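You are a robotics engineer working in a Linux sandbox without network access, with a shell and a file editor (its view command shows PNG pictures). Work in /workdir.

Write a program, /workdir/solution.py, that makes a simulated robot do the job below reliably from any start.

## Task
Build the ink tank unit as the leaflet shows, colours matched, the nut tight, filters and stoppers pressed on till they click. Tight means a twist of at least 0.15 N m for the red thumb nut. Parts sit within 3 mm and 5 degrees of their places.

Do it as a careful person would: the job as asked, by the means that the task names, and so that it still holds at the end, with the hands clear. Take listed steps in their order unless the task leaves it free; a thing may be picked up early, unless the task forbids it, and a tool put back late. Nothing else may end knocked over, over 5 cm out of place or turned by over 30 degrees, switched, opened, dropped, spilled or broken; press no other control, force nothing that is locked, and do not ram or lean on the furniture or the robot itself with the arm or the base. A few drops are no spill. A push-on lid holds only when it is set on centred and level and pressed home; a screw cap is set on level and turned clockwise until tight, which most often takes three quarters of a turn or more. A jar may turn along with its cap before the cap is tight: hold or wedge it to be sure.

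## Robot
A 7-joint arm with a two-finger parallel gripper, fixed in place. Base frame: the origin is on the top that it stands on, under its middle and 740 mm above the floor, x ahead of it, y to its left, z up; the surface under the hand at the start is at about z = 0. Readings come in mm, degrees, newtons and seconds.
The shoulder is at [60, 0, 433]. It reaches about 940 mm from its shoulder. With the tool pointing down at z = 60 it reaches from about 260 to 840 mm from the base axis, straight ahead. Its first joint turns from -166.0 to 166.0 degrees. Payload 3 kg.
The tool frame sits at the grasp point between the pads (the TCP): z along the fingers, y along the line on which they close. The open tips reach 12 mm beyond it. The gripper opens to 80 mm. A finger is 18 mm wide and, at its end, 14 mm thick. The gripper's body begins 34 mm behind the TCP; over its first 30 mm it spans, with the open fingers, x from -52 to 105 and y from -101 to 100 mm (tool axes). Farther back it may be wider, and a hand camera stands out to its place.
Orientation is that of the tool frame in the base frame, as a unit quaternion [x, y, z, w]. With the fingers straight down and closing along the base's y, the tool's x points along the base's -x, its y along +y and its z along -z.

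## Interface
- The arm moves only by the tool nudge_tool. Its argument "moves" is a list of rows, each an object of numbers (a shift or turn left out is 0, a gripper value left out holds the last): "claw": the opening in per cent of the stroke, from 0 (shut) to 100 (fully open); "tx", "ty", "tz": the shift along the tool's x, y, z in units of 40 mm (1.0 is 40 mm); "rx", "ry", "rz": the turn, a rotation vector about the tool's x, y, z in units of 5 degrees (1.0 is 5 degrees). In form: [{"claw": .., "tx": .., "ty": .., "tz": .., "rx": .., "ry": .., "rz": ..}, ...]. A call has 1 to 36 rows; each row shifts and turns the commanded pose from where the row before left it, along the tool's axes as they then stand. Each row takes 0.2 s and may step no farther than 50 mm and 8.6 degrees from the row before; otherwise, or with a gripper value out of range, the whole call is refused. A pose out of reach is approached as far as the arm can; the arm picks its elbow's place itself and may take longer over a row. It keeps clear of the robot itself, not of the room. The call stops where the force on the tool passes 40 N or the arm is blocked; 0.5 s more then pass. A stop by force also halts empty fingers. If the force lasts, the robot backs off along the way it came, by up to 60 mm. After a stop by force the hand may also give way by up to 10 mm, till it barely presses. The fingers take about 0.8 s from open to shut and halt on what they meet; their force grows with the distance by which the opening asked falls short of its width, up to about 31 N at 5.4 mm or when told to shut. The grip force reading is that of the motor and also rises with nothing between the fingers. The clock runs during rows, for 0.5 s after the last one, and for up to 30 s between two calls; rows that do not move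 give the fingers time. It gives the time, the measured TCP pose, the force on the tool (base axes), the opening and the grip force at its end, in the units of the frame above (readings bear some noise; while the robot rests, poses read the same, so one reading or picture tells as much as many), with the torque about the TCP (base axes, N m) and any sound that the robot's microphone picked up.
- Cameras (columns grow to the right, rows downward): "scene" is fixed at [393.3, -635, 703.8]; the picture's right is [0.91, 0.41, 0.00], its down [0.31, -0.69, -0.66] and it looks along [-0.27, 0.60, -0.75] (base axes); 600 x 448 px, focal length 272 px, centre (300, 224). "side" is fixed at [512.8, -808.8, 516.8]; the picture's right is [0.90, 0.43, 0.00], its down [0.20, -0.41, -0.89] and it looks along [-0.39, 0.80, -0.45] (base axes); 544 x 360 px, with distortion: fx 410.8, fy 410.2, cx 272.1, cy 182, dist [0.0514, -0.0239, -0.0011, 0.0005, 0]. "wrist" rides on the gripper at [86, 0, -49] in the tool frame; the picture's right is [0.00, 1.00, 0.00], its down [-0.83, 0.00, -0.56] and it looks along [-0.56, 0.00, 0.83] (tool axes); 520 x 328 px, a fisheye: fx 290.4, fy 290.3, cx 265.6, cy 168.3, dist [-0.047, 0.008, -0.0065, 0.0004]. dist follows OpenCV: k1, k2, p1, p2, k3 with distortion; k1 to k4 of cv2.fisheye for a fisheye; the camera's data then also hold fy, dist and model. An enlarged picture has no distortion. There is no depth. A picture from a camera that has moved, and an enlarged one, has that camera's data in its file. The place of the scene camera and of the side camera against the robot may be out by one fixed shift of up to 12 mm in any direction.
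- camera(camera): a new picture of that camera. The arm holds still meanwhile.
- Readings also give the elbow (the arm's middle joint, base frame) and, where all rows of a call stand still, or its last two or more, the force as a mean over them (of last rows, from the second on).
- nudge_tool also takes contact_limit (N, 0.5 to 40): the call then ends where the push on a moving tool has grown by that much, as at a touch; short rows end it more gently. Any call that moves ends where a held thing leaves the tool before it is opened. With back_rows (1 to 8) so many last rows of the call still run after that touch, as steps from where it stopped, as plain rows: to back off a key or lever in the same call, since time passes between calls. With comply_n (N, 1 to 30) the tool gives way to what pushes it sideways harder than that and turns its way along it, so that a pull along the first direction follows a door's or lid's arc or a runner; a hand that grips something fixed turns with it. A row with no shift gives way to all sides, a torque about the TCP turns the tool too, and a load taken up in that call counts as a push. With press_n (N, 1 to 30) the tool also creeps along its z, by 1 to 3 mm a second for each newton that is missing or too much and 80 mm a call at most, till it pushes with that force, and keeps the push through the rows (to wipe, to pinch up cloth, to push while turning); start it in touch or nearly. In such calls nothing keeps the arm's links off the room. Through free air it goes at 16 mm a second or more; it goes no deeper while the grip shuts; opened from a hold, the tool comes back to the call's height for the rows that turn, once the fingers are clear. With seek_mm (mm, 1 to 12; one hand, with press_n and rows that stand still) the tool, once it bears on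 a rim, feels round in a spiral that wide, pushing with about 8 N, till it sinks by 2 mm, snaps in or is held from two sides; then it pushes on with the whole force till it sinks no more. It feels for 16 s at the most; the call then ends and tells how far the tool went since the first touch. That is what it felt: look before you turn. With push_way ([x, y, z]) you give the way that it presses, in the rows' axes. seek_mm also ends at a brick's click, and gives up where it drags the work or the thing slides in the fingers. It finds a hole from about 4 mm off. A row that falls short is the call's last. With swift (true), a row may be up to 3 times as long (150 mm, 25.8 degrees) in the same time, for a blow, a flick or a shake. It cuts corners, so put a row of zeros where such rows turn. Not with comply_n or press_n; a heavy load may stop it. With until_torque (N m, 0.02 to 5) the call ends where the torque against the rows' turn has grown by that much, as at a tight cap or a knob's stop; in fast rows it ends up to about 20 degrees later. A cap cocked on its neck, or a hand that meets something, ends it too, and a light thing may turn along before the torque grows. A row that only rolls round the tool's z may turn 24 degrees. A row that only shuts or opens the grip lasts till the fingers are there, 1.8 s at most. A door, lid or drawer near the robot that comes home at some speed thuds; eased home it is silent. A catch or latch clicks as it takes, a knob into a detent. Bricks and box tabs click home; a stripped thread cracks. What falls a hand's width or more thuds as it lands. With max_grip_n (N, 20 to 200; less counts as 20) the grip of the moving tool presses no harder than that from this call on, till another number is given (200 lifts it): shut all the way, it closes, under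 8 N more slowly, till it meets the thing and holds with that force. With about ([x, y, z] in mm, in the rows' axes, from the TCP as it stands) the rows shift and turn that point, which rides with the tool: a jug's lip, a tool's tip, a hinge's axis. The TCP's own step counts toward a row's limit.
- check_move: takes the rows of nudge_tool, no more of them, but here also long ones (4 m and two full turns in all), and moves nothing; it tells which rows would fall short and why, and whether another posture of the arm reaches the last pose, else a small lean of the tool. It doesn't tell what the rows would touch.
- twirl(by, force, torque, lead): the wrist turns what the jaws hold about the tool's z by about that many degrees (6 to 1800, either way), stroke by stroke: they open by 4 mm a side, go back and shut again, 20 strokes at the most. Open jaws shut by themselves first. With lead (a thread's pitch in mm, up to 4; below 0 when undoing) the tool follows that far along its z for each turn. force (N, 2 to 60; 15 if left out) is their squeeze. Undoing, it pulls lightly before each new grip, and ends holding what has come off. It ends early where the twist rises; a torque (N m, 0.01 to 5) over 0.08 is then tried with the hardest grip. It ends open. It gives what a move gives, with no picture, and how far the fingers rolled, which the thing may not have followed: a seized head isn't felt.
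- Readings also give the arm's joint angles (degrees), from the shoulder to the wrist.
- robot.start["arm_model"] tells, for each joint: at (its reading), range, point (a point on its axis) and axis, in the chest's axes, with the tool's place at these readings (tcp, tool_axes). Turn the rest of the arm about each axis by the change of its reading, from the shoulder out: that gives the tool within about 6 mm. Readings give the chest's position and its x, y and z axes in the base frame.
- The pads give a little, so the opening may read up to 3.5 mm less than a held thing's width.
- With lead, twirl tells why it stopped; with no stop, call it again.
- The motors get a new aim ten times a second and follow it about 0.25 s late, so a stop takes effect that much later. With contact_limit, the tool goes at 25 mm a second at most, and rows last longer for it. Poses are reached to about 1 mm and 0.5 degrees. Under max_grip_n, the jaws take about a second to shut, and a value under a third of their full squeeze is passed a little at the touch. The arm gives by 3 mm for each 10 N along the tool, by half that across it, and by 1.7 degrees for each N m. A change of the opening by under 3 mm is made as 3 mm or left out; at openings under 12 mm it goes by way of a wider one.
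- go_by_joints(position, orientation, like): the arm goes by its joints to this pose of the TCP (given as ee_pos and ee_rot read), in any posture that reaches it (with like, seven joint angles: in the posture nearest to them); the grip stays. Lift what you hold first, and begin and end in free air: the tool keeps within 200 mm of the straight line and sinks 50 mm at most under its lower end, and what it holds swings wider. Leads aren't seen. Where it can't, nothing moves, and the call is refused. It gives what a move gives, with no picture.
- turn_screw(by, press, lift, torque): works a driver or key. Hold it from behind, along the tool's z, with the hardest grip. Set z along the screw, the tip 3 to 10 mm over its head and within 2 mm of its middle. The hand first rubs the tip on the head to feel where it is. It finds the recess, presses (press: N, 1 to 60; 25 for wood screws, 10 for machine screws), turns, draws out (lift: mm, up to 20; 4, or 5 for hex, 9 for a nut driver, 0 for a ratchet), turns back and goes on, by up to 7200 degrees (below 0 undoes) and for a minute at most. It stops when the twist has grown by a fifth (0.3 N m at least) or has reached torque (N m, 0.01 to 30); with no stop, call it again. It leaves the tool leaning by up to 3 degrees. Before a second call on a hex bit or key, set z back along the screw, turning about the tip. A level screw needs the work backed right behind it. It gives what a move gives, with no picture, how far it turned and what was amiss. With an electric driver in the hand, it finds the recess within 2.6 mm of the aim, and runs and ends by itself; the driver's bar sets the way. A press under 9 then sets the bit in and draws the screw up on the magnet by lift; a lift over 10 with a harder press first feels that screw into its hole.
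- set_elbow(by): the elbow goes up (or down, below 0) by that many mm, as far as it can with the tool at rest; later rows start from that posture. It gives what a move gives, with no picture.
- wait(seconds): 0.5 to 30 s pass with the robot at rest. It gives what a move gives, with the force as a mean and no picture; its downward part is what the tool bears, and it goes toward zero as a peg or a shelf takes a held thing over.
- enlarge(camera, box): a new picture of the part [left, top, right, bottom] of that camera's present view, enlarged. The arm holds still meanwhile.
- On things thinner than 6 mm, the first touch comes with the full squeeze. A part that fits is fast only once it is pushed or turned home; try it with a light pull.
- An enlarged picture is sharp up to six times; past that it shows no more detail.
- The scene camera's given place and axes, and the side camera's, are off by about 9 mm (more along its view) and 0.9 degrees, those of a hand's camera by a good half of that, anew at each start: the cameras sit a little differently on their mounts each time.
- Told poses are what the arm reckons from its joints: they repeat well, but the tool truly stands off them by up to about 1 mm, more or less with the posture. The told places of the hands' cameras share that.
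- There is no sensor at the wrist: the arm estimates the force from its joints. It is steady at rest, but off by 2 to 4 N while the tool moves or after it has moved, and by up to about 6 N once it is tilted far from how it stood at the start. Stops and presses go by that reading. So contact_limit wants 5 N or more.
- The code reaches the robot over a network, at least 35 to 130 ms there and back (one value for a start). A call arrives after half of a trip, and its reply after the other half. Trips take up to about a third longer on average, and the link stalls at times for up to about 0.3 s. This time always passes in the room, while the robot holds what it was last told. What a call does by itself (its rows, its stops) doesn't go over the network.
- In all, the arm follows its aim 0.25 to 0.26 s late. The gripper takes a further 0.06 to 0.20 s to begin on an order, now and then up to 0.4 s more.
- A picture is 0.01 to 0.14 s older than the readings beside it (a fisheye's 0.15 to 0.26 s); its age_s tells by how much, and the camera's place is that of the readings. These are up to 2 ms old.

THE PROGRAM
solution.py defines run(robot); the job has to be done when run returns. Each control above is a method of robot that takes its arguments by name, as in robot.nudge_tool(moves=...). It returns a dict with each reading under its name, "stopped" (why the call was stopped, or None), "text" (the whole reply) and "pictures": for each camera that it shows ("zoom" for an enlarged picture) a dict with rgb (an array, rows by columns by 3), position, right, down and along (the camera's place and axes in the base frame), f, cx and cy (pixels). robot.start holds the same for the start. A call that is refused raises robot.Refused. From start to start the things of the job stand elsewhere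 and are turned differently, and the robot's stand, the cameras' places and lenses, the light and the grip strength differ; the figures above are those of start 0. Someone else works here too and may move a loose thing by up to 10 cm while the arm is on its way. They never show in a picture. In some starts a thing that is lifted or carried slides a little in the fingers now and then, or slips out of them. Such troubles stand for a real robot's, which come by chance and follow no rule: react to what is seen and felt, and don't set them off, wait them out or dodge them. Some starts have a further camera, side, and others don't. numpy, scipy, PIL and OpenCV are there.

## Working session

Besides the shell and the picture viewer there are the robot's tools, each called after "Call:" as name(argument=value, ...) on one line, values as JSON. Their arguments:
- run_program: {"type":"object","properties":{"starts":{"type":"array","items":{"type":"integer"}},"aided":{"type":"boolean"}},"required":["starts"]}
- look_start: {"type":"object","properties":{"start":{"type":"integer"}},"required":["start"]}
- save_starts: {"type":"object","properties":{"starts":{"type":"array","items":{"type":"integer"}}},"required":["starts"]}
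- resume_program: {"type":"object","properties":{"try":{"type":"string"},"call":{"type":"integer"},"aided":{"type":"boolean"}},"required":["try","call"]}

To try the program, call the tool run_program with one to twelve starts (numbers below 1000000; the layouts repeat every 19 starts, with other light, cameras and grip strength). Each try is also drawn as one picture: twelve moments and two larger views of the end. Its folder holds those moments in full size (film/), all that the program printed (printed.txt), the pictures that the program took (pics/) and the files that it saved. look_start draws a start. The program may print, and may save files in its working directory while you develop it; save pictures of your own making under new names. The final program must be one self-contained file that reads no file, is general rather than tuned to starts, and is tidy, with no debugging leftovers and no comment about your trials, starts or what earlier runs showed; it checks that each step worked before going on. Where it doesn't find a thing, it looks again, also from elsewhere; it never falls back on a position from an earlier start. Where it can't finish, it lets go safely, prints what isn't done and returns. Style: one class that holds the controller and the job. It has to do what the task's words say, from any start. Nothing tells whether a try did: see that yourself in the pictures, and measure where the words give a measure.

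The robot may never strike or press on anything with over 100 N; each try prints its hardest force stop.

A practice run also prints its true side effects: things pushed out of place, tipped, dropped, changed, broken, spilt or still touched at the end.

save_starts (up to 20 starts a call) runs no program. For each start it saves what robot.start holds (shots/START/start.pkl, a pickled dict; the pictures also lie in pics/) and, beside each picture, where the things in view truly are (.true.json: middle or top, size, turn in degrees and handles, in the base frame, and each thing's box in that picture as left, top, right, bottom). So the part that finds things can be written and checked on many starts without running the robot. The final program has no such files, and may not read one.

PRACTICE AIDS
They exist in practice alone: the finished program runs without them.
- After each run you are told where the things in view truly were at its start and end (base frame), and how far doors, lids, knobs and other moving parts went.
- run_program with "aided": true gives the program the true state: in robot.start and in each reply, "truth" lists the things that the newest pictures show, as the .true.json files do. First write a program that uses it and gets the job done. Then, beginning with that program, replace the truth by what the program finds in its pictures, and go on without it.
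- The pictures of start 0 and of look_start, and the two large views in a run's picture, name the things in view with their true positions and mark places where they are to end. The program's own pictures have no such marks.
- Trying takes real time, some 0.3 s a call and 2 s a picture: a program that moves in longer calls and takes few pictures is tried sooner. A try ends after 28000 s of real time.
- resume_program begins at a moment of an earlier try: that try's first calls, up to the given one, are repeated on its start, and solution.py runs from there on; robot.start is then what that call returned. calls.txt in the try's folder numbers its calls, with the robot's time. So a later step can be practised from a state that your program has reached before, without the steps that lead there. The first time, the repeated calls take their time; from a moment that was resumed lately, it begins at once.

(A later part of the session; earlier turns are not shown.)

Call:
run_program(starts=[156,157,158,159,160,161,162,163,164,165,166,167])

```text
start 156: the program ran to its end; ended at 1408 s after 756 calls; force stops 0; side effects: none; picture: runs/067_start156/film.png
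truly, at the start (base frame, mm): ink tank holder middle [400.0, 266.0, 53.0], turned 0.0 degrees; cyan ink tank middle [210.0, 269.0, 48.0], turned 0.0 degrees; magenta ink tank middle [436.0, 374.0, 42.0], turned -108.0 degrees; yellow ink tank middle [210.0, 195.0, 48.0], turned 0.0 degrees; black ink tank middle [332.0, 382.0, 42.0], turned -172.0 degrees; clamp bar middle [90.0, 286.0, 19.0], turned 90.0 degrees; cyan stopper middle [746.0, 249.0, 14.0], turned 91.0 degrees; cyan air filter middle [738.0, 297.0, 15.0], turned -107.0 degrees; magenta stopper middle [603.0, 75.0, 8.0], turned 118.0 degrees; magenta air filter middle [750.0, 384.0, 15.0], turned 86.0 degrees; yellow stopper middle [684.0, 179.0, 14.0], turned -147.0 degrees; yellow air filter middle [409.0, 448.0, 9.0], turned 60.0 degrees; black stopper middle [689.0, 235.0, 14.0], turned -86.0 degrees; black air filter middle [714.0, 343.0, 15.0], turned -12.0 degrees; red thumb nut middle [638.0, 298.0, 14.0], turned 140.0 degrees; ink tank tray middle [110.0, 306.0, 7.0], turned 0.0 degrees
truly, at the end (base frame, mm): ink tank holder middle [400.0, 265.0, 53.0], turned 0.0 degrees; cyan ink tank middle [321.0, 265.0, 51.0], turned 0.0 degrees; magenta ink tank middle [368.0, 265.0, 51.0], turned 0.0 degrees; yellow ink tank middle [432.0, 266.0, 51.0], turned -1.0 degrees; black ink tank middle [478.0, 266.0, 51.0], turned 0.0 degrees; clamp bar middle [400.0, 265.0, 90.0], turned 180.0 degrees; cyan stopper middle [322.0, 249.0, 96.0], turned 102.0 degrees; cyan air filter middle [321.0, 281.0, 97.0], turned 35.0 degrees; magenta stopper middle [368.0, 249.0, 96.0], turned -93.0 degrees; magenta air filter middle [368.0, 281.0, 97.0], turned 90.0 degrees; yellow stopper middle [432.0,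 250.0, 96.0], turned -72.0 degrees; yellow air filter middle [432.0, 282.0, 97.0], turned 103.0 degrees; black stopper middle [477.0, 250.0, 96.0], turned -60.0 degrees; black air filter middle [478.0, 282.0, 97.0], turned 55.0 degrees; red thumb nut middle [400.0, 265.0, 102.0], turned 171.0 degrees
Trouble with the yellow tank: the yellow tank can't be set in as it is held.
Trouble with the black tank: stopped in row 4: the held thing left the tool.
Trouble with the cyan filter: the cyan filter is no longer where it was.
The ink tank unit is built.

start 157: the program ran to its end; ended at 1517 s after 817 calls; force stops 0; side effects: none; picture: runs/067_start157/film.png
truly, at the start (base frame, mm): ink tank holder middle [506.0, 201.0, 53.0], turned -135.0 degrees; cyan ink tank middle [540.0, 513.0, 42.0], turned -38.0 degrees; magenta ink tank middle [747.0, 228.0, 48.0], turned -135.0 degrees; yellow ink tank middle [638.0, 430.0, 48.0], turned 12.0 degrees; black ink tank middle [621.0, 121.0, 42.0], turned -66.0 degrees; clamp bar middle [740.0, 406.0, 19.0], turned -45.0 degrees; cyan stopper middle [281.0, 41.0, 14.0], turned 148.0 degrees; cyan air filter middle [334.0, -143.0, 15.0], turned -40.0 degrees; magenta stopper middle [173.0, -98.0, 8.0], turned -143.0 degrees; magenta air filter middle [308.0, -32.0, 15.0], turned 78.0 degrees; yellow stopper middle [216.0, -12.0, 14.0], turned 157.0 degrees; yellow air filter middle [551.0, 98.0, 9.0], turned 28.0 degrees; black stopper middle [213.0, 160.0, 8.0], turned -98.0 degrees; black air filter middle [431.0, -97.0, 15.0], turned 86.0 degrees; red thumb nut middle [386.0, -48.0, 14.0], turned -10.0 degrees
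truly, at the end (base frame, mm): ink tank holder middle [507.0, 201.0, 53.0], turned -135.0 degrees; cyan ink tank middle [562.0, 256.0, 52.0], turned -135.0 degrees; magenta ink tank middle [530.0, 224.0, 51.0], turned -135.0 degrees; yellow ink tank middle [484.0, 177.0, 51.0], turned -134.0 degrees; black ink tank middle [452.0, 145.0, 51.0], turned -135.0 degrees; clamp bar middle [507.0, 200.0, 90.0], turned -135.0 degrees; cyan stopper middle [550.0, 267.0, 96.0], turned -32.0 degrees; cyan air filter middle [573.0, 244.0, 98.0], turned -33.0 degrees; magenta stopper middle [518.0, 235.0, 96.0], turned 116.0 degrees; magenta air filter middle [541.0, 212.0, 98.0], turned 50.0 degrees; yellow stopper middle [473.0, 189.0, 96.0], turned -171.0 degrees; yellow air filter middle [496.0, 166.0, 98.0], turned -66.0 degrees; black stopper middle [441.0, 156.0, 96.0], turned -9.0 degrees; black air filter middle [464.0, 134.0, 97.0], turned -116.0 degrees; red thumb nut middle [507.0, 201.0, 102.0], turned 89.0 degrees; ink fittings tray middle [364.0, -23.0, 8.0], turned -132.0 degrees
The ink tank unit is built.

start 158: the program ran to its end; ended at 1509 s after 1125 calls; force stops 0; side effects: none; picture: runs/067_start158/film.png
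truly, at the start (base frame, mm): ink tank holder middle [266.0, 50.0, 53.0], turned -90.0 degrees; cyan ink tank middle [247.0, 296.0, 48.0], turned 81.0 degrees; magenta ink tank middle [415.0, 69.0, 42.0], turned -126.0 degrees; yellow ink tank middle [195.0, 240.0, 48.0], turned -90.0 degrees; black ink tank middle [371.0, 142.0, 42.0], turned 99.0 degrees; clamp bar middle [286.0, 360.0, 19.0], turned 0.0 degrees; cyan stopper middle [232.0, -395.0, 9.0], turned -91.0 degrees; cyan air filter middle [379.0, -259.0, 15.0], turned -39.0 degrees; magenta air filter middle [366.0, -300.0, 15.0], turned 5.0 degrees; yellow air filter middle [407.0, -19.0, 9.0], turned -98.0 degrees; black stopper middle [174.0, -320.0, 14.0], turned -78.0 degrees; black air filter middle [319.0, -288.0, 15.0], turned 143.0 degrees; red thumb nut middle [382.0, -218.0, 14.0], turned 23.0 degrees; ink unit leaflet middle [582.0, 30.0, 133.0], turned -91.0 degrees; ink tank tray middle [306.0, 340.0, 7.0], turned -90.0 degrees
truly, at the end (base frame, mm): ink tank holder middle [266.0, 50.0, 53.0], turned -90.0 degrees; cyan ink tank middle [267.0, 128.0, 52.0], turned -90.0 degrees; magenta ink tank middle [266.0, 82.0, 52.0], turned -90.0 degrees; yellow ink tank middle [266.0, 17.0, 52.0], turned -90.0 degrees; black ink tank middle [170.0, -47.0, 25.0], turned -11.0 degrees; clamp bar middle [286.0, 360.0, 19.0], turned 0.0 degrees; cyan stopper middle [232.0, -395.0, 9.0], turned -91.0 degrees; cyan air filter middle [380.0, -258.0, 14.0], turned 51.0 degrees; magenta stopper middle [58.0, -204.0, 8.0], turned -102.0 degrees; magenta air filter middle [366.0, -300.0, 15.0], turned 82.0 degrees; yellow stopper middle [1.0, -199.0, 8.0], turned -149.0 degrees; yellow air filter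 middle [407.0, -19.0, 9.0], turned -98.0 degrees; black stopper middle [173.0, -319.0, 14.0], turned 158.0 degrees; black air filter middle [319.0, -288.0, 15.0], turned 69.0 degrees; red thumb nut middle [382.0, -218.0, 14.0], turned 23.0 degrees; ink fittings tray middle [306.0, -240.0, 8.0], turned -90.0 degrees
truly, parts that move: stapler arm turns from 0 (shut) to 9 (open) degrees: -0 at the start, -0 to -0 on the way, -0 at the end
Trouble with the black tank: the held thing left the tool.
Trouble with the black tank: I find no way to take the black tank.
Trouble with the black tank: I find no way to take the black tank.
Trouble with the black tank: I find no way to take the black tank.
Trouble with the black tank: I find no way to take the black tank.
Trouble with the black tank: I find no way to take the black tank.
Trouble with the black tank: I find no way to take the black tank.
Trouble with the black tank: I find no way to take the black tank.
Trouble with the black tank: I find no way to take the black tank.
Trouble with the black tank: I find no way to take the black tank.
Trouble with the black tank: I find no way to take the black tank.
Trouble with the black tank: I find no way to take the black tank.
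Trouble with the black tank: I find no way to take the black tank.
Not done: black tank, thumb nut, cyan filter, magenta filter, yellow filter, black filter, cyan stopper, magenta stopper, yellow stopper, black stopper, clamp bar.

start 159: the program ran to its end; ended at 1558 s after 856 calls; force stops 0; side effects: none; picture: runs/067_start159/film.png
truly, at the start (base frame, mm): ink tank holder middle [266.0, 50.0, 53.0], turned -90.0 degrees; cyan ink tank middle [269.0, 240.0, 48.0], turned -90.0 degrees; magenta ink tank middle [352.0, 257.0, 48.0], turned -92.0 degrees; yellow ink tank middle [229.0, 300.0, 48.0], turned 81.0 degrees; black ink tank middle [370.0, 45.0, 42.0], turned -82.0 degrees; clamp bar middle [286.0, 360.0, 19.0], turned 0.0 degrees; cyan stopper middle [169.0, -410.0, 8.0], turned -129.0 degrees; cyan air filter middle [327.0, -331.0, 15.0], turned 68.0 degrees; magenta stopper middle [229.0, -412.0, 8.0], turned -33.0 degrees; magenta air filter middle [361.0, -211.0, 15.0], turned 105.0 degrees; yellow stopper middle [79.0, -207.0, 8.0], turned 63.0 degrees; yellow air filter middle [401.0, -9.0, 9.0], turned 161.0 degrees; black stopper middle [248.0, -357.0, 14.0], turned -79.0 degrees; black air filter middle [413.0, -263.0, 15.0], turned -81.0 degrees; red thumb nut middle [306.0, -403.0, 8.0], turned 155.0 degrees; ink fittings tray middle [306.0, -240.0, 8.0], turned -90.0 degrees
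truly, at the end (base frame, mm): ink tank holder middle [266.0, 50.0, 53.0], turned -90.0 degrees; cyan ink tank middle [266.0, 128.0, 51.0], turned -90.0 degrees; magenta ink tank middle [266.0, 82.0, 51.0], turned -90.0 degrees; yellow ink tank middle [266.0, 17.0, 51.0], turned -90.0 degrees; black ink tank middle [266.0, -28.0, 51.0], turned -90.0 degrees; clamp bar middle [266.0, 50.0, 90.0], turned 90.0 degrees; cyan stopper middle [250.0, 128.0, 96.0], turned 35.0 degrees; cyan air filter middle [282.0, 128.0, 97.0], turned 0.0 degrees; magenta stopper middle [250.0, 82.0, 96.0], turned 176.0 degrees; magenta air filter middle [282.0, 82.0, 97.0], turned 21.0 degrees; yellow stopper middle [250.0, 17.0, 96.0], turned -19.0 degrees; yellow air filter middle [282.0, 17.0, 97.0], turned -22.0 degrees; black stopper middle [250.0, -28.0, 96.0], turned 159.0 degrees; black air filter middle [282.0, -28.0, 97.0], turned -11.0 degrees; red thumb nut middle [266.0, 50.0, 102.0], turned 61.0 degrees; ink unit leaflet middle [586.0, 50.0, 133.0], turned -90.0 degrees
Trouble with the cyan stopper: the cyan stopper can't be set in as it is held.
The ink tank unit is built.

start 160: the program ran to its end; ended at 1601 s after 824 calls; force stops 0; side effects: none; picture: runs/067_start160/film.png
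truly, at the start (base frame, mm): ink tank holder middle [266.0, 50.0, 53.0], turned -90.0 degrees; cyan ink tank middle [269.0, 240.0, 48.0], turned -90.0 degrees; magenta ink tank middle [411.0, -32.0, 42.0], turned -129.0 degrees; yellow ink tank middle [195.0, 240.0, 48.0], turned -90.0 degrees; black ink tank middle [397.0, 101.0, 42.0], turned 127.0 degrees; clamp bar middle [286.0, 360.0, 19.0], turned 0.0 degrees; cyan stopper middle [242.0, -249.0, 14.0], turned 42.0 degrees; cyan air filter middle [299.0, -218.0, 14.0], turned -81.0 degrees; magenta stopper middle [79.0, -407.0, 8.0], turned 91.0 degrees; magenta air filter middle [364.0, -355.0, 15.0], turned 53.0 degrees; yellow stopper middle [139.0, -215.0, 8.0], turned -103.0 degrees; yellow air filter middle [362.0, 30.0, 9.0], turned -18.0 degrees; black stopper middle [15.0, -313.0, 8.0], turned -53.0 degrees; black air filter middle [399.0, -232.0, 15.0], turned -54.0 degrees; red thumb nut middle [320.0, -307.0, 14.0], turned -122.0 degrees; ink fittings tray middle [306.0, -240.0, 8.0], turned -90.0 degrees
truly, at the end (base frame, mm): ink tank holder middle [267.0, 49.0, 53.0], turned -90.0 degrees; cyan ink tank middle [266.0, 128.0, 51.0], turned -90.0 degrees; magenta ink tank middle [267.0, 81.0, 51.0], turned -90.0 degrees; yellow ink tank middle [267.0, 17.0, 51.0], turned -90.0 degrees; black ink tank middle [267.0, -29.0, 51.0], turned -90.0 degrees; clamp bar middle [266.0, 50.0, 90.0], turned 90.0 degrees; cyan stopper middle [250.0, 128.0, 96.0], turned -18.0 degrees; cyan air filter middle [282.0, 128.0, 97.0], turned 12.0 degrees; magenta stopper middle [251.0, 81.0, 96.0], turned 123.0 degrees; magenta air filter middle [283.0, 81.0, 97.0], turned -124.0 degrees; yellow stopper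 middle [251.0, 17.0, 96.0], turned -113.0 degrees; yellow air filter middle [283.0, 17.0, 97.0], turned 3.0 degrees; black stopper middle [251.0, -29.0, 96.0], turned 34.0 degrees; black air filter middle [283.0, -29.0, 97.0], turned 11.0 degrees; red thumb nut middle [267.0, 49.0, 102.0], turned 79.0 degrees; ink unit leaflet middle [586.0, 50.0, 133.0], turned -90.0 degrees
Trouble with the black stopper: the black stopper is no longer where it was.
The ink tank unit is built.

start 161: the program ran to its end; ended at 1341 s after 733 calls; force stops 0; side effects: none; picture: runs/067_start161/film.png
truly, at the start (base frame, mm): ink tank holder middle [450.0, 266.0, 53.0], turned 0.0 degrees; cyan ink tank middle [196.0, 207.0, 48.0], turned -76.0 degrees; magenta ink tank middle [487.0, 429.0, 42.0], turned -54.0 degrees; yellow ink tank middle [260.0, 195.0, 48.0], turned 0.0 degrees; black ink tank middle [376.0, 380.0, 42.0], turned -68.0 degrees; clamp bar middle [140.0, 286.0, 19.0], turned 90.0 degrees; cyan stopper middle [690.0, 86.0, 8.0], turned 171.0 degrees; cyan air filter middle [676.0, 273.0, 15.0], turned -145.0 degrees; magenta stopper middle [687.0, 13.0, 8.0], turned 72.0 degrees; magenta air filter middle [711.0, 399.0, 15.0], turned 100.0 degrees; yellow stopper middle [825.0, 132.0, 8.0], turned -149.0 degrees; yellow air filter middle [631.0, 355.0, 15.0], turned 91.0 degrees; black stopper middle [735.0, 178.0, 14.0], turned 152.0 degrees; black air filter middle [786.0, 390.0, 15.0], turned 12.0 degrees; red thumb nut middle [778.0, 311.0, 14.0], turned -5.0 degrees; ink tank tray middle [160.0, 306.0, 7.0], turned 0.0 degrees
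truly, at the end (base frame, mm): ink tank holder middle [449.0, 265.0, 53.0], turned 0.0 degrees; cyan ink tank middle [372.0, 266.0, 51.0], turned 0.0 degrees; magenta ink tank middle [417.0, 266.0, 51.0], turned 0.0 degrees; yellow ink tank middle [481.0, 266.0, 51.0], turned 0.0 degrees; black ink tank middle [528.0, 264.0, 51.0], turned 0.0 degrees; clamp bar middle [450.0, 266.0, 90.0], turned 180.0 degrees; cyan stopper middle [372.0, 250.0, 96.0], turned -7.0 degrees; cyan air filter middle [372.0, 282.0, 97.0], turned 122.0 degrees; magenta stopper middle [417.0, 250.0, 96.0], turned -100.0 degrees; magenta air filter middle [417.0, 282.0, 97.0], turned 87.0 degrees; yellow stopper middle [481.0, 250.0, 96.0], turned 53.0 degrees; yellow air filter middle [481.0, 282.0, 97.0], turned 91.0 degrees; black stopper middle [528.0, 248.0, 96.0], turned -69.0 degrees; black air filter middle [528.0, 280.0, 97.0], turned 68.0 degrees; red thumb nut middle [449.0, 265.0, 102.0], turned 108.0 degrees
The ink tank unit is built.

start 162: the program ran to its end; ended at 1678 s after 974 calls; force stops 0; side effects: none; picture: runs/067_start162/film.png
truly, at the start (base frame, mm): ink tank holder middle [266.0, 250.0, 53.0], turned -90.0 degrees; cyan ink tank middle [269.0, 440.0, 48.0], turned -90.0 degrees; magenta ink tank middle [387.0, 238.0, 42.0], turned 72.0 degrees; yellow ink tank middle [195.0, 440.0, 48.0], turned -90.0 degrees; black ink tank middle [343.0, 440.0, 48.0], turned -90.0 degrees; clamp bar middle [286.0, 560.0, 19.0], turned 0.0 degrees; cyan stopper middle [226.0, -132.0, 14.0], turned 170.0 degrees; cyan air filter middle [306.0, -191.0, 15.0], turned -128.0 degrees; magenta stopper middle [234.0, -3.0, 14.0], turned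 -145.0 degrees; magenta air filter middle [317.0, -152.0, 14.0], turned 71.0 degrees; yellow stopper middle [169.0, 11.0, 14.0], turned -57.0 degrees; yellow air filter middle [388.0, 310.0, 9.0], turned -95.0 degrees; black stopper middle [229.0, -196.0, 15.0], turned 91.0 degrees; black air filter middle [264.0, -134.0, 15.0], turned 92.0 degrees; red thumb nut middle [338.0, -51.0, 14.0], turned -118.0 degrees; ink fittings tray middle [302.0, -65.0, 8.0], turned -92.0 degrees
truly, at the end (base frame, mm): ink tank holder middle [265.0, 249.0, 53.0], turned -90.0 degrees; cyan ink tank middle [266.0, 327.0, 52.0], turned -91.0 degrees; magenta ink tank middle [265.0, 281.0, 51.0], turned -91.0 degrees; yellow ink tank middle [265.0, 217.0, 51.0], turned -89.0 degrees; black ink tank middle [265.0, 171.0, 51.0], turned -90.0 degrees; clamp bar middle [266.0, 248.0, 90.0], turned -90.0 degrees; cyan stopper middle [250.0, 327.0, 96.0], turned 58.0 degrees; cyan air filter middle [282.0, 327.0, 98.0], turned 36.0 degrees; magenta stopper middle [249.0, 281.0, 96.0], turned 116.0 degrees; magenta air filter middle [281.0, 281.0, 98.0], turned 22.0 degrees; yellow stopper middle [249.0, 217.0, 96.0], turned -51.0 degrees; yellow air filter middle [281.0, 217.0, 98.0], turned -22.0 degrees; black stopper middle [249.0, 171.0, 96.0], turned 12.0 degrees; black air filter middle [281.0, 170.0, 97.0], turned -1.0 degrees; red thumb nut middle [265.0, 249.0, 102.0], turned 5.0 degrees; ink unit leaflet middle [586.0, 250.0, 133.0], turned -90.0 degrees
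Trouble with the clamp bar: stopped in row 4: the held thing left the tool.
Trouble with the yellow stopper: the held thing left the tool.
The ink tank unit is built.

start 163: the program ran to its end; ended at 1515 s after 812 calls; force stops 0; side effects: none; picture: runs/067_start163/film.png
truly, at the start (base frame, mm): ink tank holder middle [266.0, 150.0, 53.0], turned -90.0 degrees; cyan ink tank middle [222.0, 408.0, 48.0], turned -167.0 degrees; magenta ink tank middle [366.0, 156.0, 42.0], turned -62.0 degrees; yellow ink tank middle [195.0, 340.0, 48.0], turned -90.0 degrees; black ink tank middle [320.0, 336.0, 48.0], turned -61.0 degrees; clamp bar middle [286.0, 460.0, 19.0], turned 0.0 degrees; cyan stopper middle [239.0, -137.0, 14.0], turned 36.0 degrees; cyan air filter middle [352.0, -119.0, 15.0], turned 126.0 degrees; magenta stopper middle [175.0, -103.0, 14.0], turned 8.0 degrees; magenta air filter middle [346.0, -298.0, 10.0], turned -34.0 degrees; yellow stopper middle [207.0, -339.0, 8.0], turned 60.0 degrees; yellow air filter middle [397.0, 64.0, 9.0], turned -83.0 degrees; black stopper middle [103.0, -202.0, 8.0], turned 99.0 degrees; black air filter middle [428.0, -91.0, 15.0], turned 173.0 degrees; red thumb nut middle [351.0, -215.0, 14.0], turned -60.0 degrees; ink fittings tray middle [306.0, -140.0, 8.0], turned -90.0 degrees
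truly, at the end (base frame, mm): ink tank holder middle [265.0, 149.0, 53.0], turned -89.0 degrees; cyan ink tank middle [265.0, 226.0, 51.0], turned -90.0 degrees; magenta ink tank middle [265.0, 180.0, 51.0], turned -89.0 degrees; yellow ink tank middle [266.0, 117.0, 51.0], turned -89.0 degrees; black ink tank middle [266.0, 71.0, 51.0], turned -89.0 degrees; clamp bar middle [265.0, 148.0, 90.0], turned 91.0 degrees; cyan stopper middle [249.0, 226.0, 96.0], turned -21.0 degrees; cyan air filter middle [281.0, 227.0, 97.0], turned 13.0 degrees; magenta stopper middle [249.0, 180.0, 96.0], turned -26.0 degrees; magenta air filter middle [281.0, 181.0, 97.0], turned -7.0 degrees; yellow stopper middle [250.0, 117.0, 96.0], turned 102.0 degrees; yellow air filter middle [282.0, 117.0, 97.0], turned -28.0 degrees; black stopper middle [250.0, 71.0, 96.0], turned 2.0 degrees; black air filter middle [282.0, 71.0, 97.0], turned 11.0 degrees; red thumb nut middle [265.0, 149.0, 102.0], turned 150.0 degrees; ink unit leaflet middle [581.0, 158.0, 133.0], turned -91.0 degrees
The ink tank unit is built.

start 164: the program ran to its end; ended at 1361 s after 757 calls; force stops 0; side effects: none; picture: runs/067_start164/film.png
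truly, at the start (base frame, mm): ink tank holder middle [450.0, 266.0, 53.0], turned 0.0 degrees; cyan ink tank middle [260.0, 269.0, 48.0], turned 0.0 degrees; magenta ink tank middle [246.0, 392.0, 48.0], turned -28.0 degrees; yellow ink tank middle [260.0, 195.0, 48.0], turned 0.0 degrees; black ink tank middle [386.0, 401.0, 42.0], turned 14.0 degrees; clamp bar middle [140.0, 286.0, 19.0], turned 90.0 degrees; cyan stopper middle [798.0, 142.0, 8.0], turned -53.0 degrees; cyan air filter middle [718.0, 299.0, 14.0], turned -88.0 degrees; magenta stopper middle [862.0, 237.0, 14.0], turned -1.0 degrees; magenta air filter middle [806.0, 359.0, 14.0], turned 12.0 degrees; yellow stopper middle [705.0, 231.0, 14.0], turned 72.0 degrees; yellow air filter middle [491.0, 356.0, 9.0], turned -153.0 degrees; black stopper middle [746.0, 122.0, 8.0], turned -3.0 degrees; black air filter middle [690.0, 394.0, 14.0], turned -60.0 degrees; red thumb nut middle [833.0, 313.0, 14.0], turned 68.0 degrees
truly, at the end (base frame, mm): ink tank holder middle [449.0, 265.0, 53.0], turned 0.0 degrees; cyan ink tank middle [371.0, 265.0, 51.0], turned 0.0 degrees; magenta ink tank middle [417.0, 265.0, 51.0], turned 0.0 degrees; yellow ink tank middle [481.0, 265.0, 51.0], turned 0.0 degrees; black ink tank middle [527.0, 265.0, 51.0], turned 0.0 degrees; clamp bar middle [448.0, 266.0, 90.0], turned 180.0 degrees; cyan stopper middle [370.0, 249.0, 96.0], turned -34.0 degrees; cyan air filter middle [371.0, 281.0, 97.0], turned 80.0 degrees; magenta stopper middle [417.0, 249.0, 96.0], turned -134.0 degrees; magenta air filter middle [417.0, 281.0, 97.0], turned 51.0 degrees; yellow stopper middle [481.0, 249.0, 96.0], turned -36.0 degrees; yellow air filter middle [481.0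, 281.0, 97.0], turned 104.0 degrees; black stopper middle [527.0, 249.0, 96.0], turned -70.0 degrees; black air filter middle [527.0, 281.0, 97.0], turned 69.0 degrees; red thumb nut middle [449.0, 265.0, 102.0], turned 7.0 degrees
Trouble with the cyan tank: stopped in row 4: the held thing left the tool.
Trouble with the cyan stopper: the held thing left the tool.
The ink tank unit is built.

start 165: the program ran to its end; ended at 1661 s after 907 calls; force stops 0; side effects: none; picture: runs/067_start165/film.png
truly, at the start (base frame, mm): ink tank holder middle [266.0, 50.0, 53.0], turned -90.0 degrees; cyan ink tank middle [107.0, 308.0, 42.0], turned -20.0 degrees; magenta ink tank middle [370.0, 99.0, 42.0], turned 15.0 degrees; yellow ink tank middle [240.0, 306.0, 48.0], turned 158.0 degrees; black ink tank middle [443.0, -1.0, 42.0], turned 141.0 degrees; clamp bar middle [286.0, 360.0, 19.0], turned 0.0 degrees; cyan stopper middle [188.0, -341.0, 14.0], turned -86.0 degrees; cyan air filter middle [325.0, -188.0, 14.0], turned 149.0 degrees; magenta stopper middle [244.0, -187.0, 14.0], turned -35.0 degrees; magenta air filter middle [400.0, -182.0, 14.0], turned -90.0 degrees; yellow stopper middle [61.0, -235.0, 8.0], turned -109.0 degrees; yellow air filter middle [358.0, 37.0, 9.0], turned 39.0 degrees; black stopper middle [164.0, -171.0, 14.0], turned -147.0 degrees; black air filter middle [349.0, -237.0, 14.0], turned -69.0 degrees; red thumb nut middle [389.0, -259.0, 14.0], turned 126.0 degrees; ink unit leaflet middle [586.0, 50.0, 133.0], turned -90.0 degrees
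truly, at the end (base frame, mm): ink tank holder middle [266.0, 49.0, 53.0], turned -90.0 degrees; cyan ink tank middle [266.0, 127.0, 51.0], turned -90.0 degrees; magenta ink tank middle [265.0, 82.0, 51.0], turned -90.0 degrees; yellow ink tank middle [266.0, 17.0, 51.0], turned -91.0 degrees; black ink tank middle [265.0, -29.0, 51.0], turned -90.0 degrees; clamp bar middle [265.0, 50.0, 90.0], turned 89.0 degrees; cyan stopper middle [250.0, 127.0, 96.0], turned 60.0 degrees; cyan air filter middle [282.0, 127.0, 97.0], turned -12.0 degrees; magenta stopper middle [249.0, 82.0, 96.0], turned -82.0 degrees; magenta air filter middle [281.0, 82.0, 97.0], turned 21.0 degrees; yellow stopper middle [250.0, 17.0, 96.0], turned -3.0 degrees; yellow air filter middle [282.0, 17.0, 97.0], turned -21.0 degrees; black stopper middle [249.0, -29.0, 96.0], turned 15.0 degrees; black air filter middle [281.0, -29.0, 97.0], turned -87.0 degrees; red thumb nut middle [266.0, 49.0, 102.0], turned -36.0 degrees; ink unit leaflet middle [586.0, 50.0, 133.0], turned -90.0 degrees
Trouble with the black filter: the black filter is no longer where it was.
Trouble with the cyan stopper: the cyan stopper can't be set in as it is held.
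The ink tank unit is built.

start 166: the program ran to its end; ended at 1415 s after 719 calls; force stops 0; side effects: none; picture: runs/067_start166/film.png
truly, at the start (base frame, mm): ink tank holder middle [436.0, -59.0, 53.0], turned -45.0 degrees; cyan ink tank middle [303.0, 77.0, 48.0], turned -45.0 degrees; magenta ink tank middle [515.0, 28.0, 42.0], turned -167.0 degrees; yellow ink tank middle [260.0, 117.0, 48.0], turned -56.0 degrees; black ink tank middle [459.0, 76.0, 42.0], turned -140.0 degrees; clamp bar middle [231.0, 174.0, 19.0], turned 45.0 degrees; cyan stopper middle [451.0, -338.0, 8.0], turned 145.0 degrees; cyan air filter middle [706.0, -264.0, 15.0], turned -146.0 degrees; magenta stopper middle [669.0, -387.0, 14.0], turned 68.0 degrees; magenta air filter middle [786.0, -267.0, 14.0], turned 155.0 degrees; yellow stopper middle [702.0, -407.0, 14.0], turned 60.0 degrees; yellow air filter middle [613.0, 10.0, 9.0], turned -168.0 degrees; black stopper middle [565.0, -452.0, 8.0], turned 160.0 degrees; black air filter middle [768.0, -306.0, 14.0], turned 135.0 degrees; red thumb nut middle [666.0, -246.0, 14.0], turned -179.0 degrees; ink unit leaflet middle [662.0, 167.0, 133.0], turned -45.0 degrees
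truly, at the end (base frame, mm): ink tank holder middle [434.0, -59.0, 53.0], turned -45.0 degrees; cyan ink tank middle [380.0, -4.0, 51.0], turned -45.0 degrees; magenta ink tank middle [412.0, -37.0, 51.0], turned -45.0 degrees; yellow ink tank middle [457.0, -82.0, 51.0], turned -45.0 degrees; black ink tank middle [490.0, -115.0, 51.0], turned -45.0 degrees; clamp bar middle [435.0, -59.0, 90.0], turned -46.0 degrees; cyan stopper middle [369.0, -15.0, 96.0], turned 44.0 degrees; cyan air filter middle [391.0, 8.0, 97.0], turned 32.0 degrees; magenta stopper middle [401.0, -48.0, 96.0], turned 1.0 degrees; magenta air filter middle [423.0, -25.0, 97.0], turned 59.0 degrees; yellow stopper middle [445.0, -93.0, 96.0], turned -102.0 degrees; yellow air filter middle [468.0, -71.0, 97.0], turned 25.0 degrees; black stopper middle [479.0, -126.0, 96.0], turned -97.0 degrees; black air filter middle [501.0, -103.0, 97.0], turned 56.0 degrees; red thumb nut middle [434.0, -59.0, 102.0], turned -99.0 degrees
The ink tank unit is built.

start 167: the program ran to its end; ended at 1518 s after 825 calls; force stops 0; side effects: none; picture: runs/067_start167/film.png
truly, at the start (base frame, mm): ink tank holder middle [266.0, 50.0, 53.0], turned -90.0 degrees; cyan ink tank middle [269.0, 240.0, 48.0], turned -90.0 degrees; magenta ink tank middle [381.0, -40.0, 42.0], turned -159.0 degrees; yellow ink tank middle [195.0, 240.0, 48.0], turned -90.0 degrees; black ink tank middle [390.0, 122.0, 42.0], turned 108.0 degrees; clamp bar middle [286.0, 360.0, 19.0], turned 0.0 degrees; cyan stopper middle [97.0, -408.0, 8.0], turned 25.0 degrees; cyan air filter middle [328.0, -349.0, 15.0], turned 166.0 degrees; magenta stopper middle [52.0, -347.0, 8.0],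 turned 21.0 degrees; magenta air filter middle [365.0, -366.0, 15.0], turned 112.0 degrees; yellow stopper middle [245.0, -276.0, 14.0], turned 75.0 degrees; yellow air filter middle [371.0, 32.0, 9.0], turned -148.0 degrees; black stopper middle [172.0, -187.0, 14.0], turned -168.0 degrees; black air filter middle [264.0, -74.0, 8.0], turned 90.0 degrees; red thumb nut middle [398.0, -265.0, 14.0], turned 142.0 degrees; ink fittings tray middle [306.0, -240.0, 8.0], turned -90.0 degrees
truly, at the end (base frame, mm): ink tank holder middle [266.0, 49.0, 53.0], turned -90.0 degrees; cyan ink tank middle [266.0, 127.0, 51.0], turned -90.0 degrees; magenta ink tank middle [266.0, 81.0, 51.0], turned -90.0 degrees; yellow ink tank middle [267.0, 17.0, 51.0], turned -90.0 degrees; black ink tank middle [267.0, -29.0, 51.0], turned -90.0 degrees; clamp bar middle [267.0, 49.0, 90.0], turned 90.0 degrees; cyan stopper middle [250.0, 127.0, 96.0], turned -122.0 degrees; cyan air filter middle [282.0, 127.0, 97.0], turned -12.0 degrees; magenta stopper middle [250.0, 81.0, 96.0], turned -77.0 degrees; magenta air filter middle [282.0, 81.0, 97.0], turned -2.0 degrees; yellow stopper middle [251.0, 17.0, 96.0], turned -159.0 degrees; yellow air filter middle [283.0, 17.0, 97.0], turned -3.0 degrees; black stopper middle [251.0, -29.0, 96.0], turned -10.0 degrees; black air filter middle [283.0, -29.0, 97.0], turned 168.0 degrees; red thumb nut middle [266.0, 49.0, 102.0], turned -9.0 degrees; ink unit leaflet middle [586.0, 50.0, 133.0], turned -90.0 degrees
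Trouble with the magenta filter: the held thing left the tool.
Trouble with the cyan stopper: the held thing left the tool.
The ink tank unit is built.
```

View /workdir/runs/067_start158/film.png

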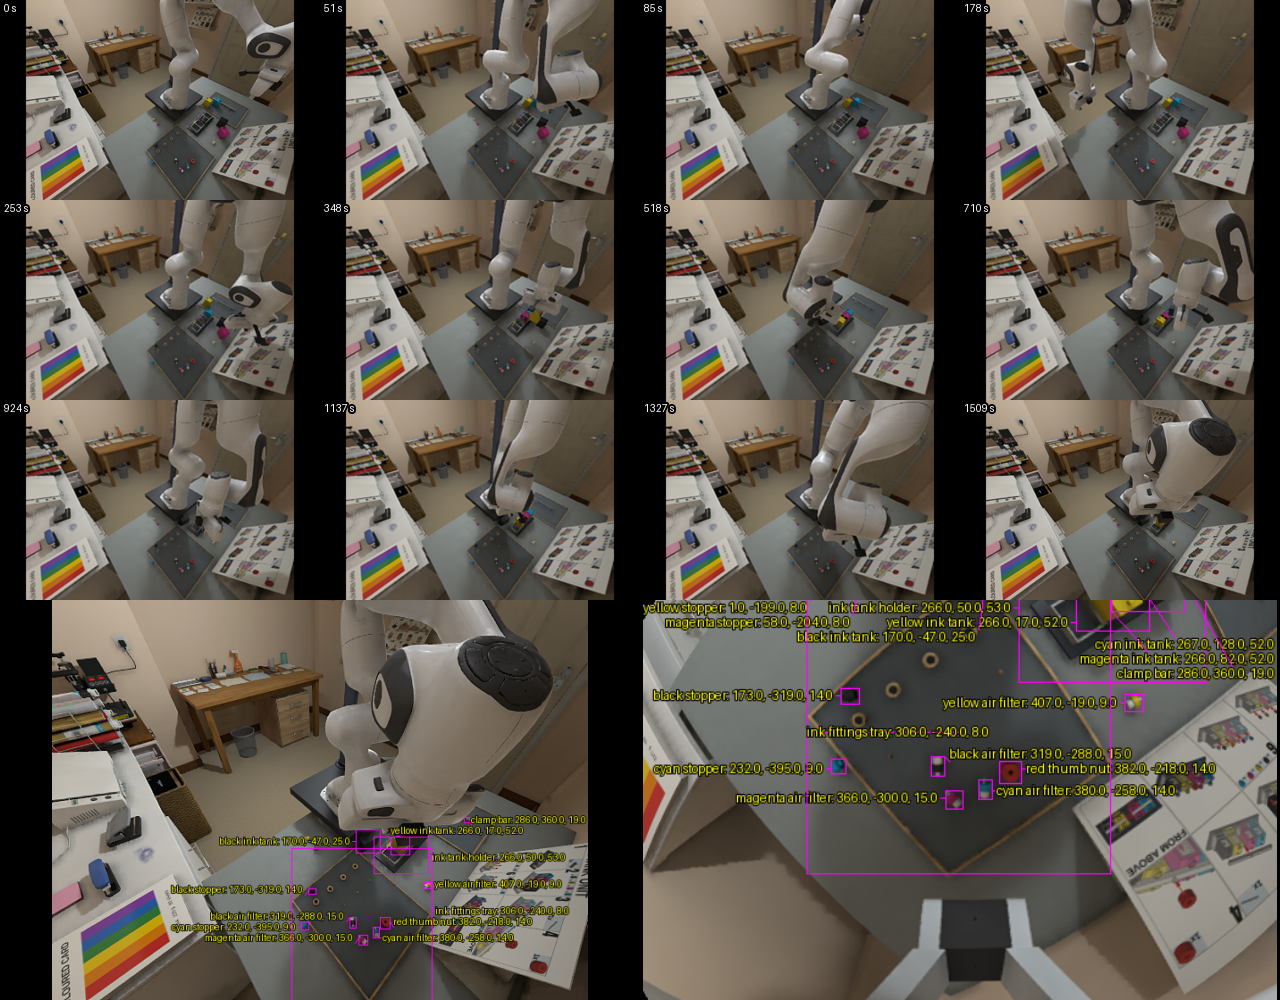

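```bash
cd /workdir && grep -n -E "==|!!|take|laid|left the|thud|sight[0-9]" runs/067_start158/log.txt | cut -c1-220 | sed -n 1,110p
```

```text
2:  sight0 get_bearings holder ['0.83/10.6', '0.28/-2.1', '0.27/-2.7'] [262.7  49.7  15.9] axis [0. 0. 1.]  8.3s
3:  sight1 get_bearings leaflet ['0.82/5.3', '0.23/-1.8', '0.21/-2.9'] [484.6  30.4  -1.6] axis [ 0. -0.  1.]  7.9s
17:  sight15 survey cyan tank ['0.83/8.6', '0.83/8.6', '0.82/8.6'] [246.4 295.8  42.2] axis [-0.  0.  1.]  3.9s
18:  sight16 survey magenta tank ['0.80/5.9', '0.79/5.8', '0.79/5.7'] [413.7  68.8  35.7] axis [-0.  0.  1.]  2.6s
19:  sight17 survey yellow tank ['0.80/6.2', '0.80/6.2', '0.80/6.2'] [194.3 240.2  43.1] axis [-0.  0.  1.]  3.7s
20:  sight18 survey black tank ['0.77/4.8', '0.76/4.7', '0.72/4.0'] [370.4 141.9  38.3] axis [ 0. -0.  1.]  24.6s
21:  sight19 survey thumb nut ['0.84/3.8'] [ 381.3 -217.6   12.2] axis [ 0. -0.  1.]  0.2s
22:  sight20 survey cyan filter ['0.74/3.9', '0.57/1.9', '0.49/0.4'] [ 377.9 -257.8   13.7] axis [-0.8  0.6  0. ]  1.4s
23:  sight21 survey magenta filter ['0.79/4.2', '0.40/-0.0', '0.28/-0.9'] [ 364.9 -299.4   13.3] axis [-1.  -0.1  0. ]  1.7s
24:  sight22 survey yellow filter ['0.73/3.4', '0.40/-0.0', '0.25/-0.7'] [406.3 -17.6   7.5] axis [0.1 1.  0.1]  1.8s
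25:  sight23 survey black filter ['0.70/3.3', '0.47/0.6', '0.44/0.4'] [ 318.8 -288.    13.3] axis [ 0.8 -0.6  0. ]  14.9s
26:  sight24 survey cyan stopper ['0.68/2.1', '0.56/1.1', '0.45/0.3'] [ 231.7 -396.2    7.7] axis [-0.  -1.  -0.1]  0.7s
27:  sight25 survey magenta stopper ['0.78/3.3', '0.55/1.3', '0.49/0.8'] [  57.9 -202.6    7.9] axis [0.2 1.  0. ]  1.0s
28:  sight26 survey yellow stopper ['0.80/3.0', '0.64/1.6', '0.45/0.4'] [   2.2 -197.6    8.4] axis [0.9 0.5 0. ]  1.1s
29:  sight27 survey black stopper ['0.77/3.0', '0.65/2.1', '0.52/0.9'] [ 174.  -317.8   12.5] axis [ 0.4  0.9 -0.1]  10.9s
30:  sight28 survey clamp bar ['0.96/10.7', '0.96/10.7', '0.84/8.3'] [285.2 360.   17.9] axis [ 0. -0.  1.]  11.6s
31:  sight29 examine cyan stopper ['0.95/6.0', '0.59/2.0', '0.44/0.4'] [ 231.6 -396.2    8.7] axis [ 0.  -1.  -0.2]  0.6s
35:  sight33 examine yellow stopper ['0.95/6.2', '0.63/2.6', '0.45/0.5'] [   2.4 -197.8    7.2] axis [ 0.9  0.5 -0. ]  0.6s
39:== cyan tank call 90 t 175 cpu 109
40:  sight37 examine cyan tank ['0.82/9.6', '0.82/9.6', '0.81/9.4'] [246.7 296.1  42.3] axis [-0.  0.  1.]  3.7s
46:  take43 cost 3.4 w 50 tool z [-0.04, -0.24, -0.97] at [247.1 297.   75.5] part in hand [-16.    0.   67.3] 0.3s
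80:== magenta tank call 131 t 244 cpu 117
81:  sight67 examine magenta tank ['0.79/8.3', '0.79/8.2', '0.79/8.2'] [414.2  68.9  36.6] axis [-0. -0.  1.]  4.0s
87:  take73 cost 3.6 w 50 tool z [-0.14, -0.2, -0.97] at [414.6  69.2  69.5] part in hand [-16.    0.   67.3] 0.3s
112:== yellow tank call 168 t 300 cpu 125
113:  sight88 examine yellow tank ['0.88/10.8', '0.88/10.8', '0.88/10.8'] [194.8 240.3  42.9] axis [-0.  0.  1.]  4.0s
118:  take93 cost 4.9 w 50 tool z [0.0, -0.24, -0.97] at [194.6 241.5  80.5] part in hand [-17.2  -0.   72.2] 0.2s
144:== black tank call 210 t 366 cpu 132
145:  sight108 examine black tank ['0.80/8.8', '0.79/8.8', '0.78/8.6'] [370.9 141.6  35.4] axis [0. 0. 1.]  4.0s
149:  take112 cost 4.2 w 50 tool z [0.04, -0.24, -0.97] at [370.9 142.5  69.5] part in hand [-16.   -0.   67.3] 0.3s
154:   #233 go_by_joints {} [266.7 -29.2 178.6] F [-1.   0.2  1. ] gap 0.3  stopped: the held thing left the tool 
155:!! Trouble with the black tank: the held thing left the tool.
157:== black tank call 234 t 406 cpu 138
158:  sight114 examine black tank [] 0.6s
159:  sight115 search black tank ['0.55/1.4'] [180.1 -50.3  39.8] axis [-0.5 -0.8 -0.4]  2.3s
160:  sight116 search black tank ['0.55/1.4', '0.50/0.7', '0.49/0.6'] [180.1 -50.3  39.8] axis [-0.5 -0.8 -0.4]  13.3s
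161:  sight117 search black tank [] 2.2s
162:  sight118 search black tank [] 2.5s
163:  sight119 search black tank ['0.33/-0.6', '0.31/-0.8', '0.29/-0.8'] [303.7 -45.2  52.3] axis [-0.9 -0.4 -0. ]  7.0s
164:  sight120 search black tank ['0.47/0.6'] [332.7  45.1  35.5] axis [0.1 0.9 0.4]  2.2s
165:  sight121 search black tank ['0.31/-0.9'] [354.2 -11.5 133. ] axis [-0.2  0.7 -0.7]  2.7s
166:  sight122 search black tank ['0.47/0.6', '0.31/-0.9', '0.30/-1.1'] [332.7  45.1  35.5] axis [0.1 0.9 0.4]  6.9s
215:  sight123 examine black tank ['0.78/7.4', '0.77/7.2', '0.77/7.2'] [169.4 -42.6  23.5] axis [-0.2 -1.   0. ]  3.6s
219:  take127 None 0.0s
220:  take128 None 0.0s
221:  take129 None 0.4s
222:  take130 None 3.1s
224:!! Trouble with the black tank: I find no way to take the black tank.
226:== black tank call 277 t 518 cpu 182
251:  sight131 examine black tank ['0.80/7.9', '0.79/7.9', '0.79/6.9'] [169.6 -42.5  23.4] axis [-0.2 -1.   0. ]  3.4s
255:  take135 None 0.0s
256:  take136 None 0.0s
257:  take137 None 0.3s
258:  take138 None 3.0s
260:!! Trouble with the black tank: I find no way to take the black tank.
262:== black tank call 322 t 601 cpu 195
288:  sight139 examine black tank ['0.77/7.5', '0.77/7.4', '0.77/6.4'] [169.8 -42.6  23.6] axis [-0.2 -1.   0. ]  3.6s
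292:  take143 None 0.0s
293:  take144 None 0.0s
294:  take145 None 0.4s
295:  take146 None 3.1s
297:!! Trouble with the black tank: I find no way to take the black tank.
299:== black tank call 368 t 686 cpu 209
325:  sight147 examine black tank ['0.79/7.7', '0.78/7.7', '0.78/7.7'] [169.7 -42.8  23.5] axis [-0.2 -1.   0. ]  3.5s
329:  take151 None 0.0s
330:  take152 None 0.0s
331:  take153 None 0.4s
332:  take154 None 3.0s
334:!! Trouble with the black tank: I find no way to take the black tank.
336:== black tank call 415 t 772 cpu 223
361:  sight155 examine black tank ['0.79/7.7', '0.79/7.7', '0.78/6.7'] [169.5 -42.6  23.5] axis [-0.2 -1.   0. ]  3.8s
365:  take159 None 0.0s
366:  take160 None 0.0s
367:  take161 None 0.4s
368:  take162 None 3.3s
370:!! Trouble with the black tank: I find no way to take the black tank.
372:== black tank call 461 t 860 cpu 238
397:  sight163 examine black tank ['0.79/7.7', '0.78/7.7', '0.79/6.7'] [169.3 -42.6  23.4] axis [-0.2 -1.   0. ]  3.6s
401:  take167 None 0.0s
402:  take168 None 0.0s
403:  take169 None 0.4s
404:  take170 None 3.1s
406:!! Trouble with the black tank: I find no way to take the black tank.
408:== black tank call 512 t 952 cpu 252
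433:  sight171 examine black tank ['0.78/7.7', '0.78/7.6', '0.79/6.7'] [169.7 -42.8  23.5] axis [-0.2 -1.   0. ]  3.7s
437:  take175 None 0.0s
438:  take176 None 0.0s
439:  take177 None 0.4s
440:  take178 None 3.1s
442:!! Trouble with the black tank: I find no way to take the black tank.
444:== black tank call 564 t 1049 cpu 267
469:  sight179 examine black tank ['0.80/8.0', '0.79/7.8', '0.79/7.8'] [169.4 -42.7  23.7] axis [-0.2 -1.   0. ]  3.8s
473:  take183 None 0.0s
474:  take184 None 0.0s
475:  take185 None 0.4s
476:  take186 None 3.2s
478:!! Trouble with the black tank: I find no way to take the black tank.
480:== black tank call 608 t 1133 cpu 282
505:  sight187 examine black tank ['0.80/8.0', '0.78/7.7', '0.78/7.7'] [169.4 -42.6  23.6] axis [-0.2 -1.   0. ]  3.6s
509:  take191 None 0.0s
510:  take192 None 0.0s
511:  take193 None 0.4s
512:  take194 None 3.2s
514:!! Trouble with the black tank: I find no way to take the black tank.
516:== black tank call 660 t 1230 cpu 296
541:  sight195 examine black tank ['0.76/7.2', '0.74/6.8', '0.72/6.3'] [169.3 -42.7  23.5] axis [ 0.2  1.  -0. ]  3.7s
545:  take199 None 0.0s
546:  take200 None 0.0s
547:  take201 None 0.4s
548:  take202 None 3.3s
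```

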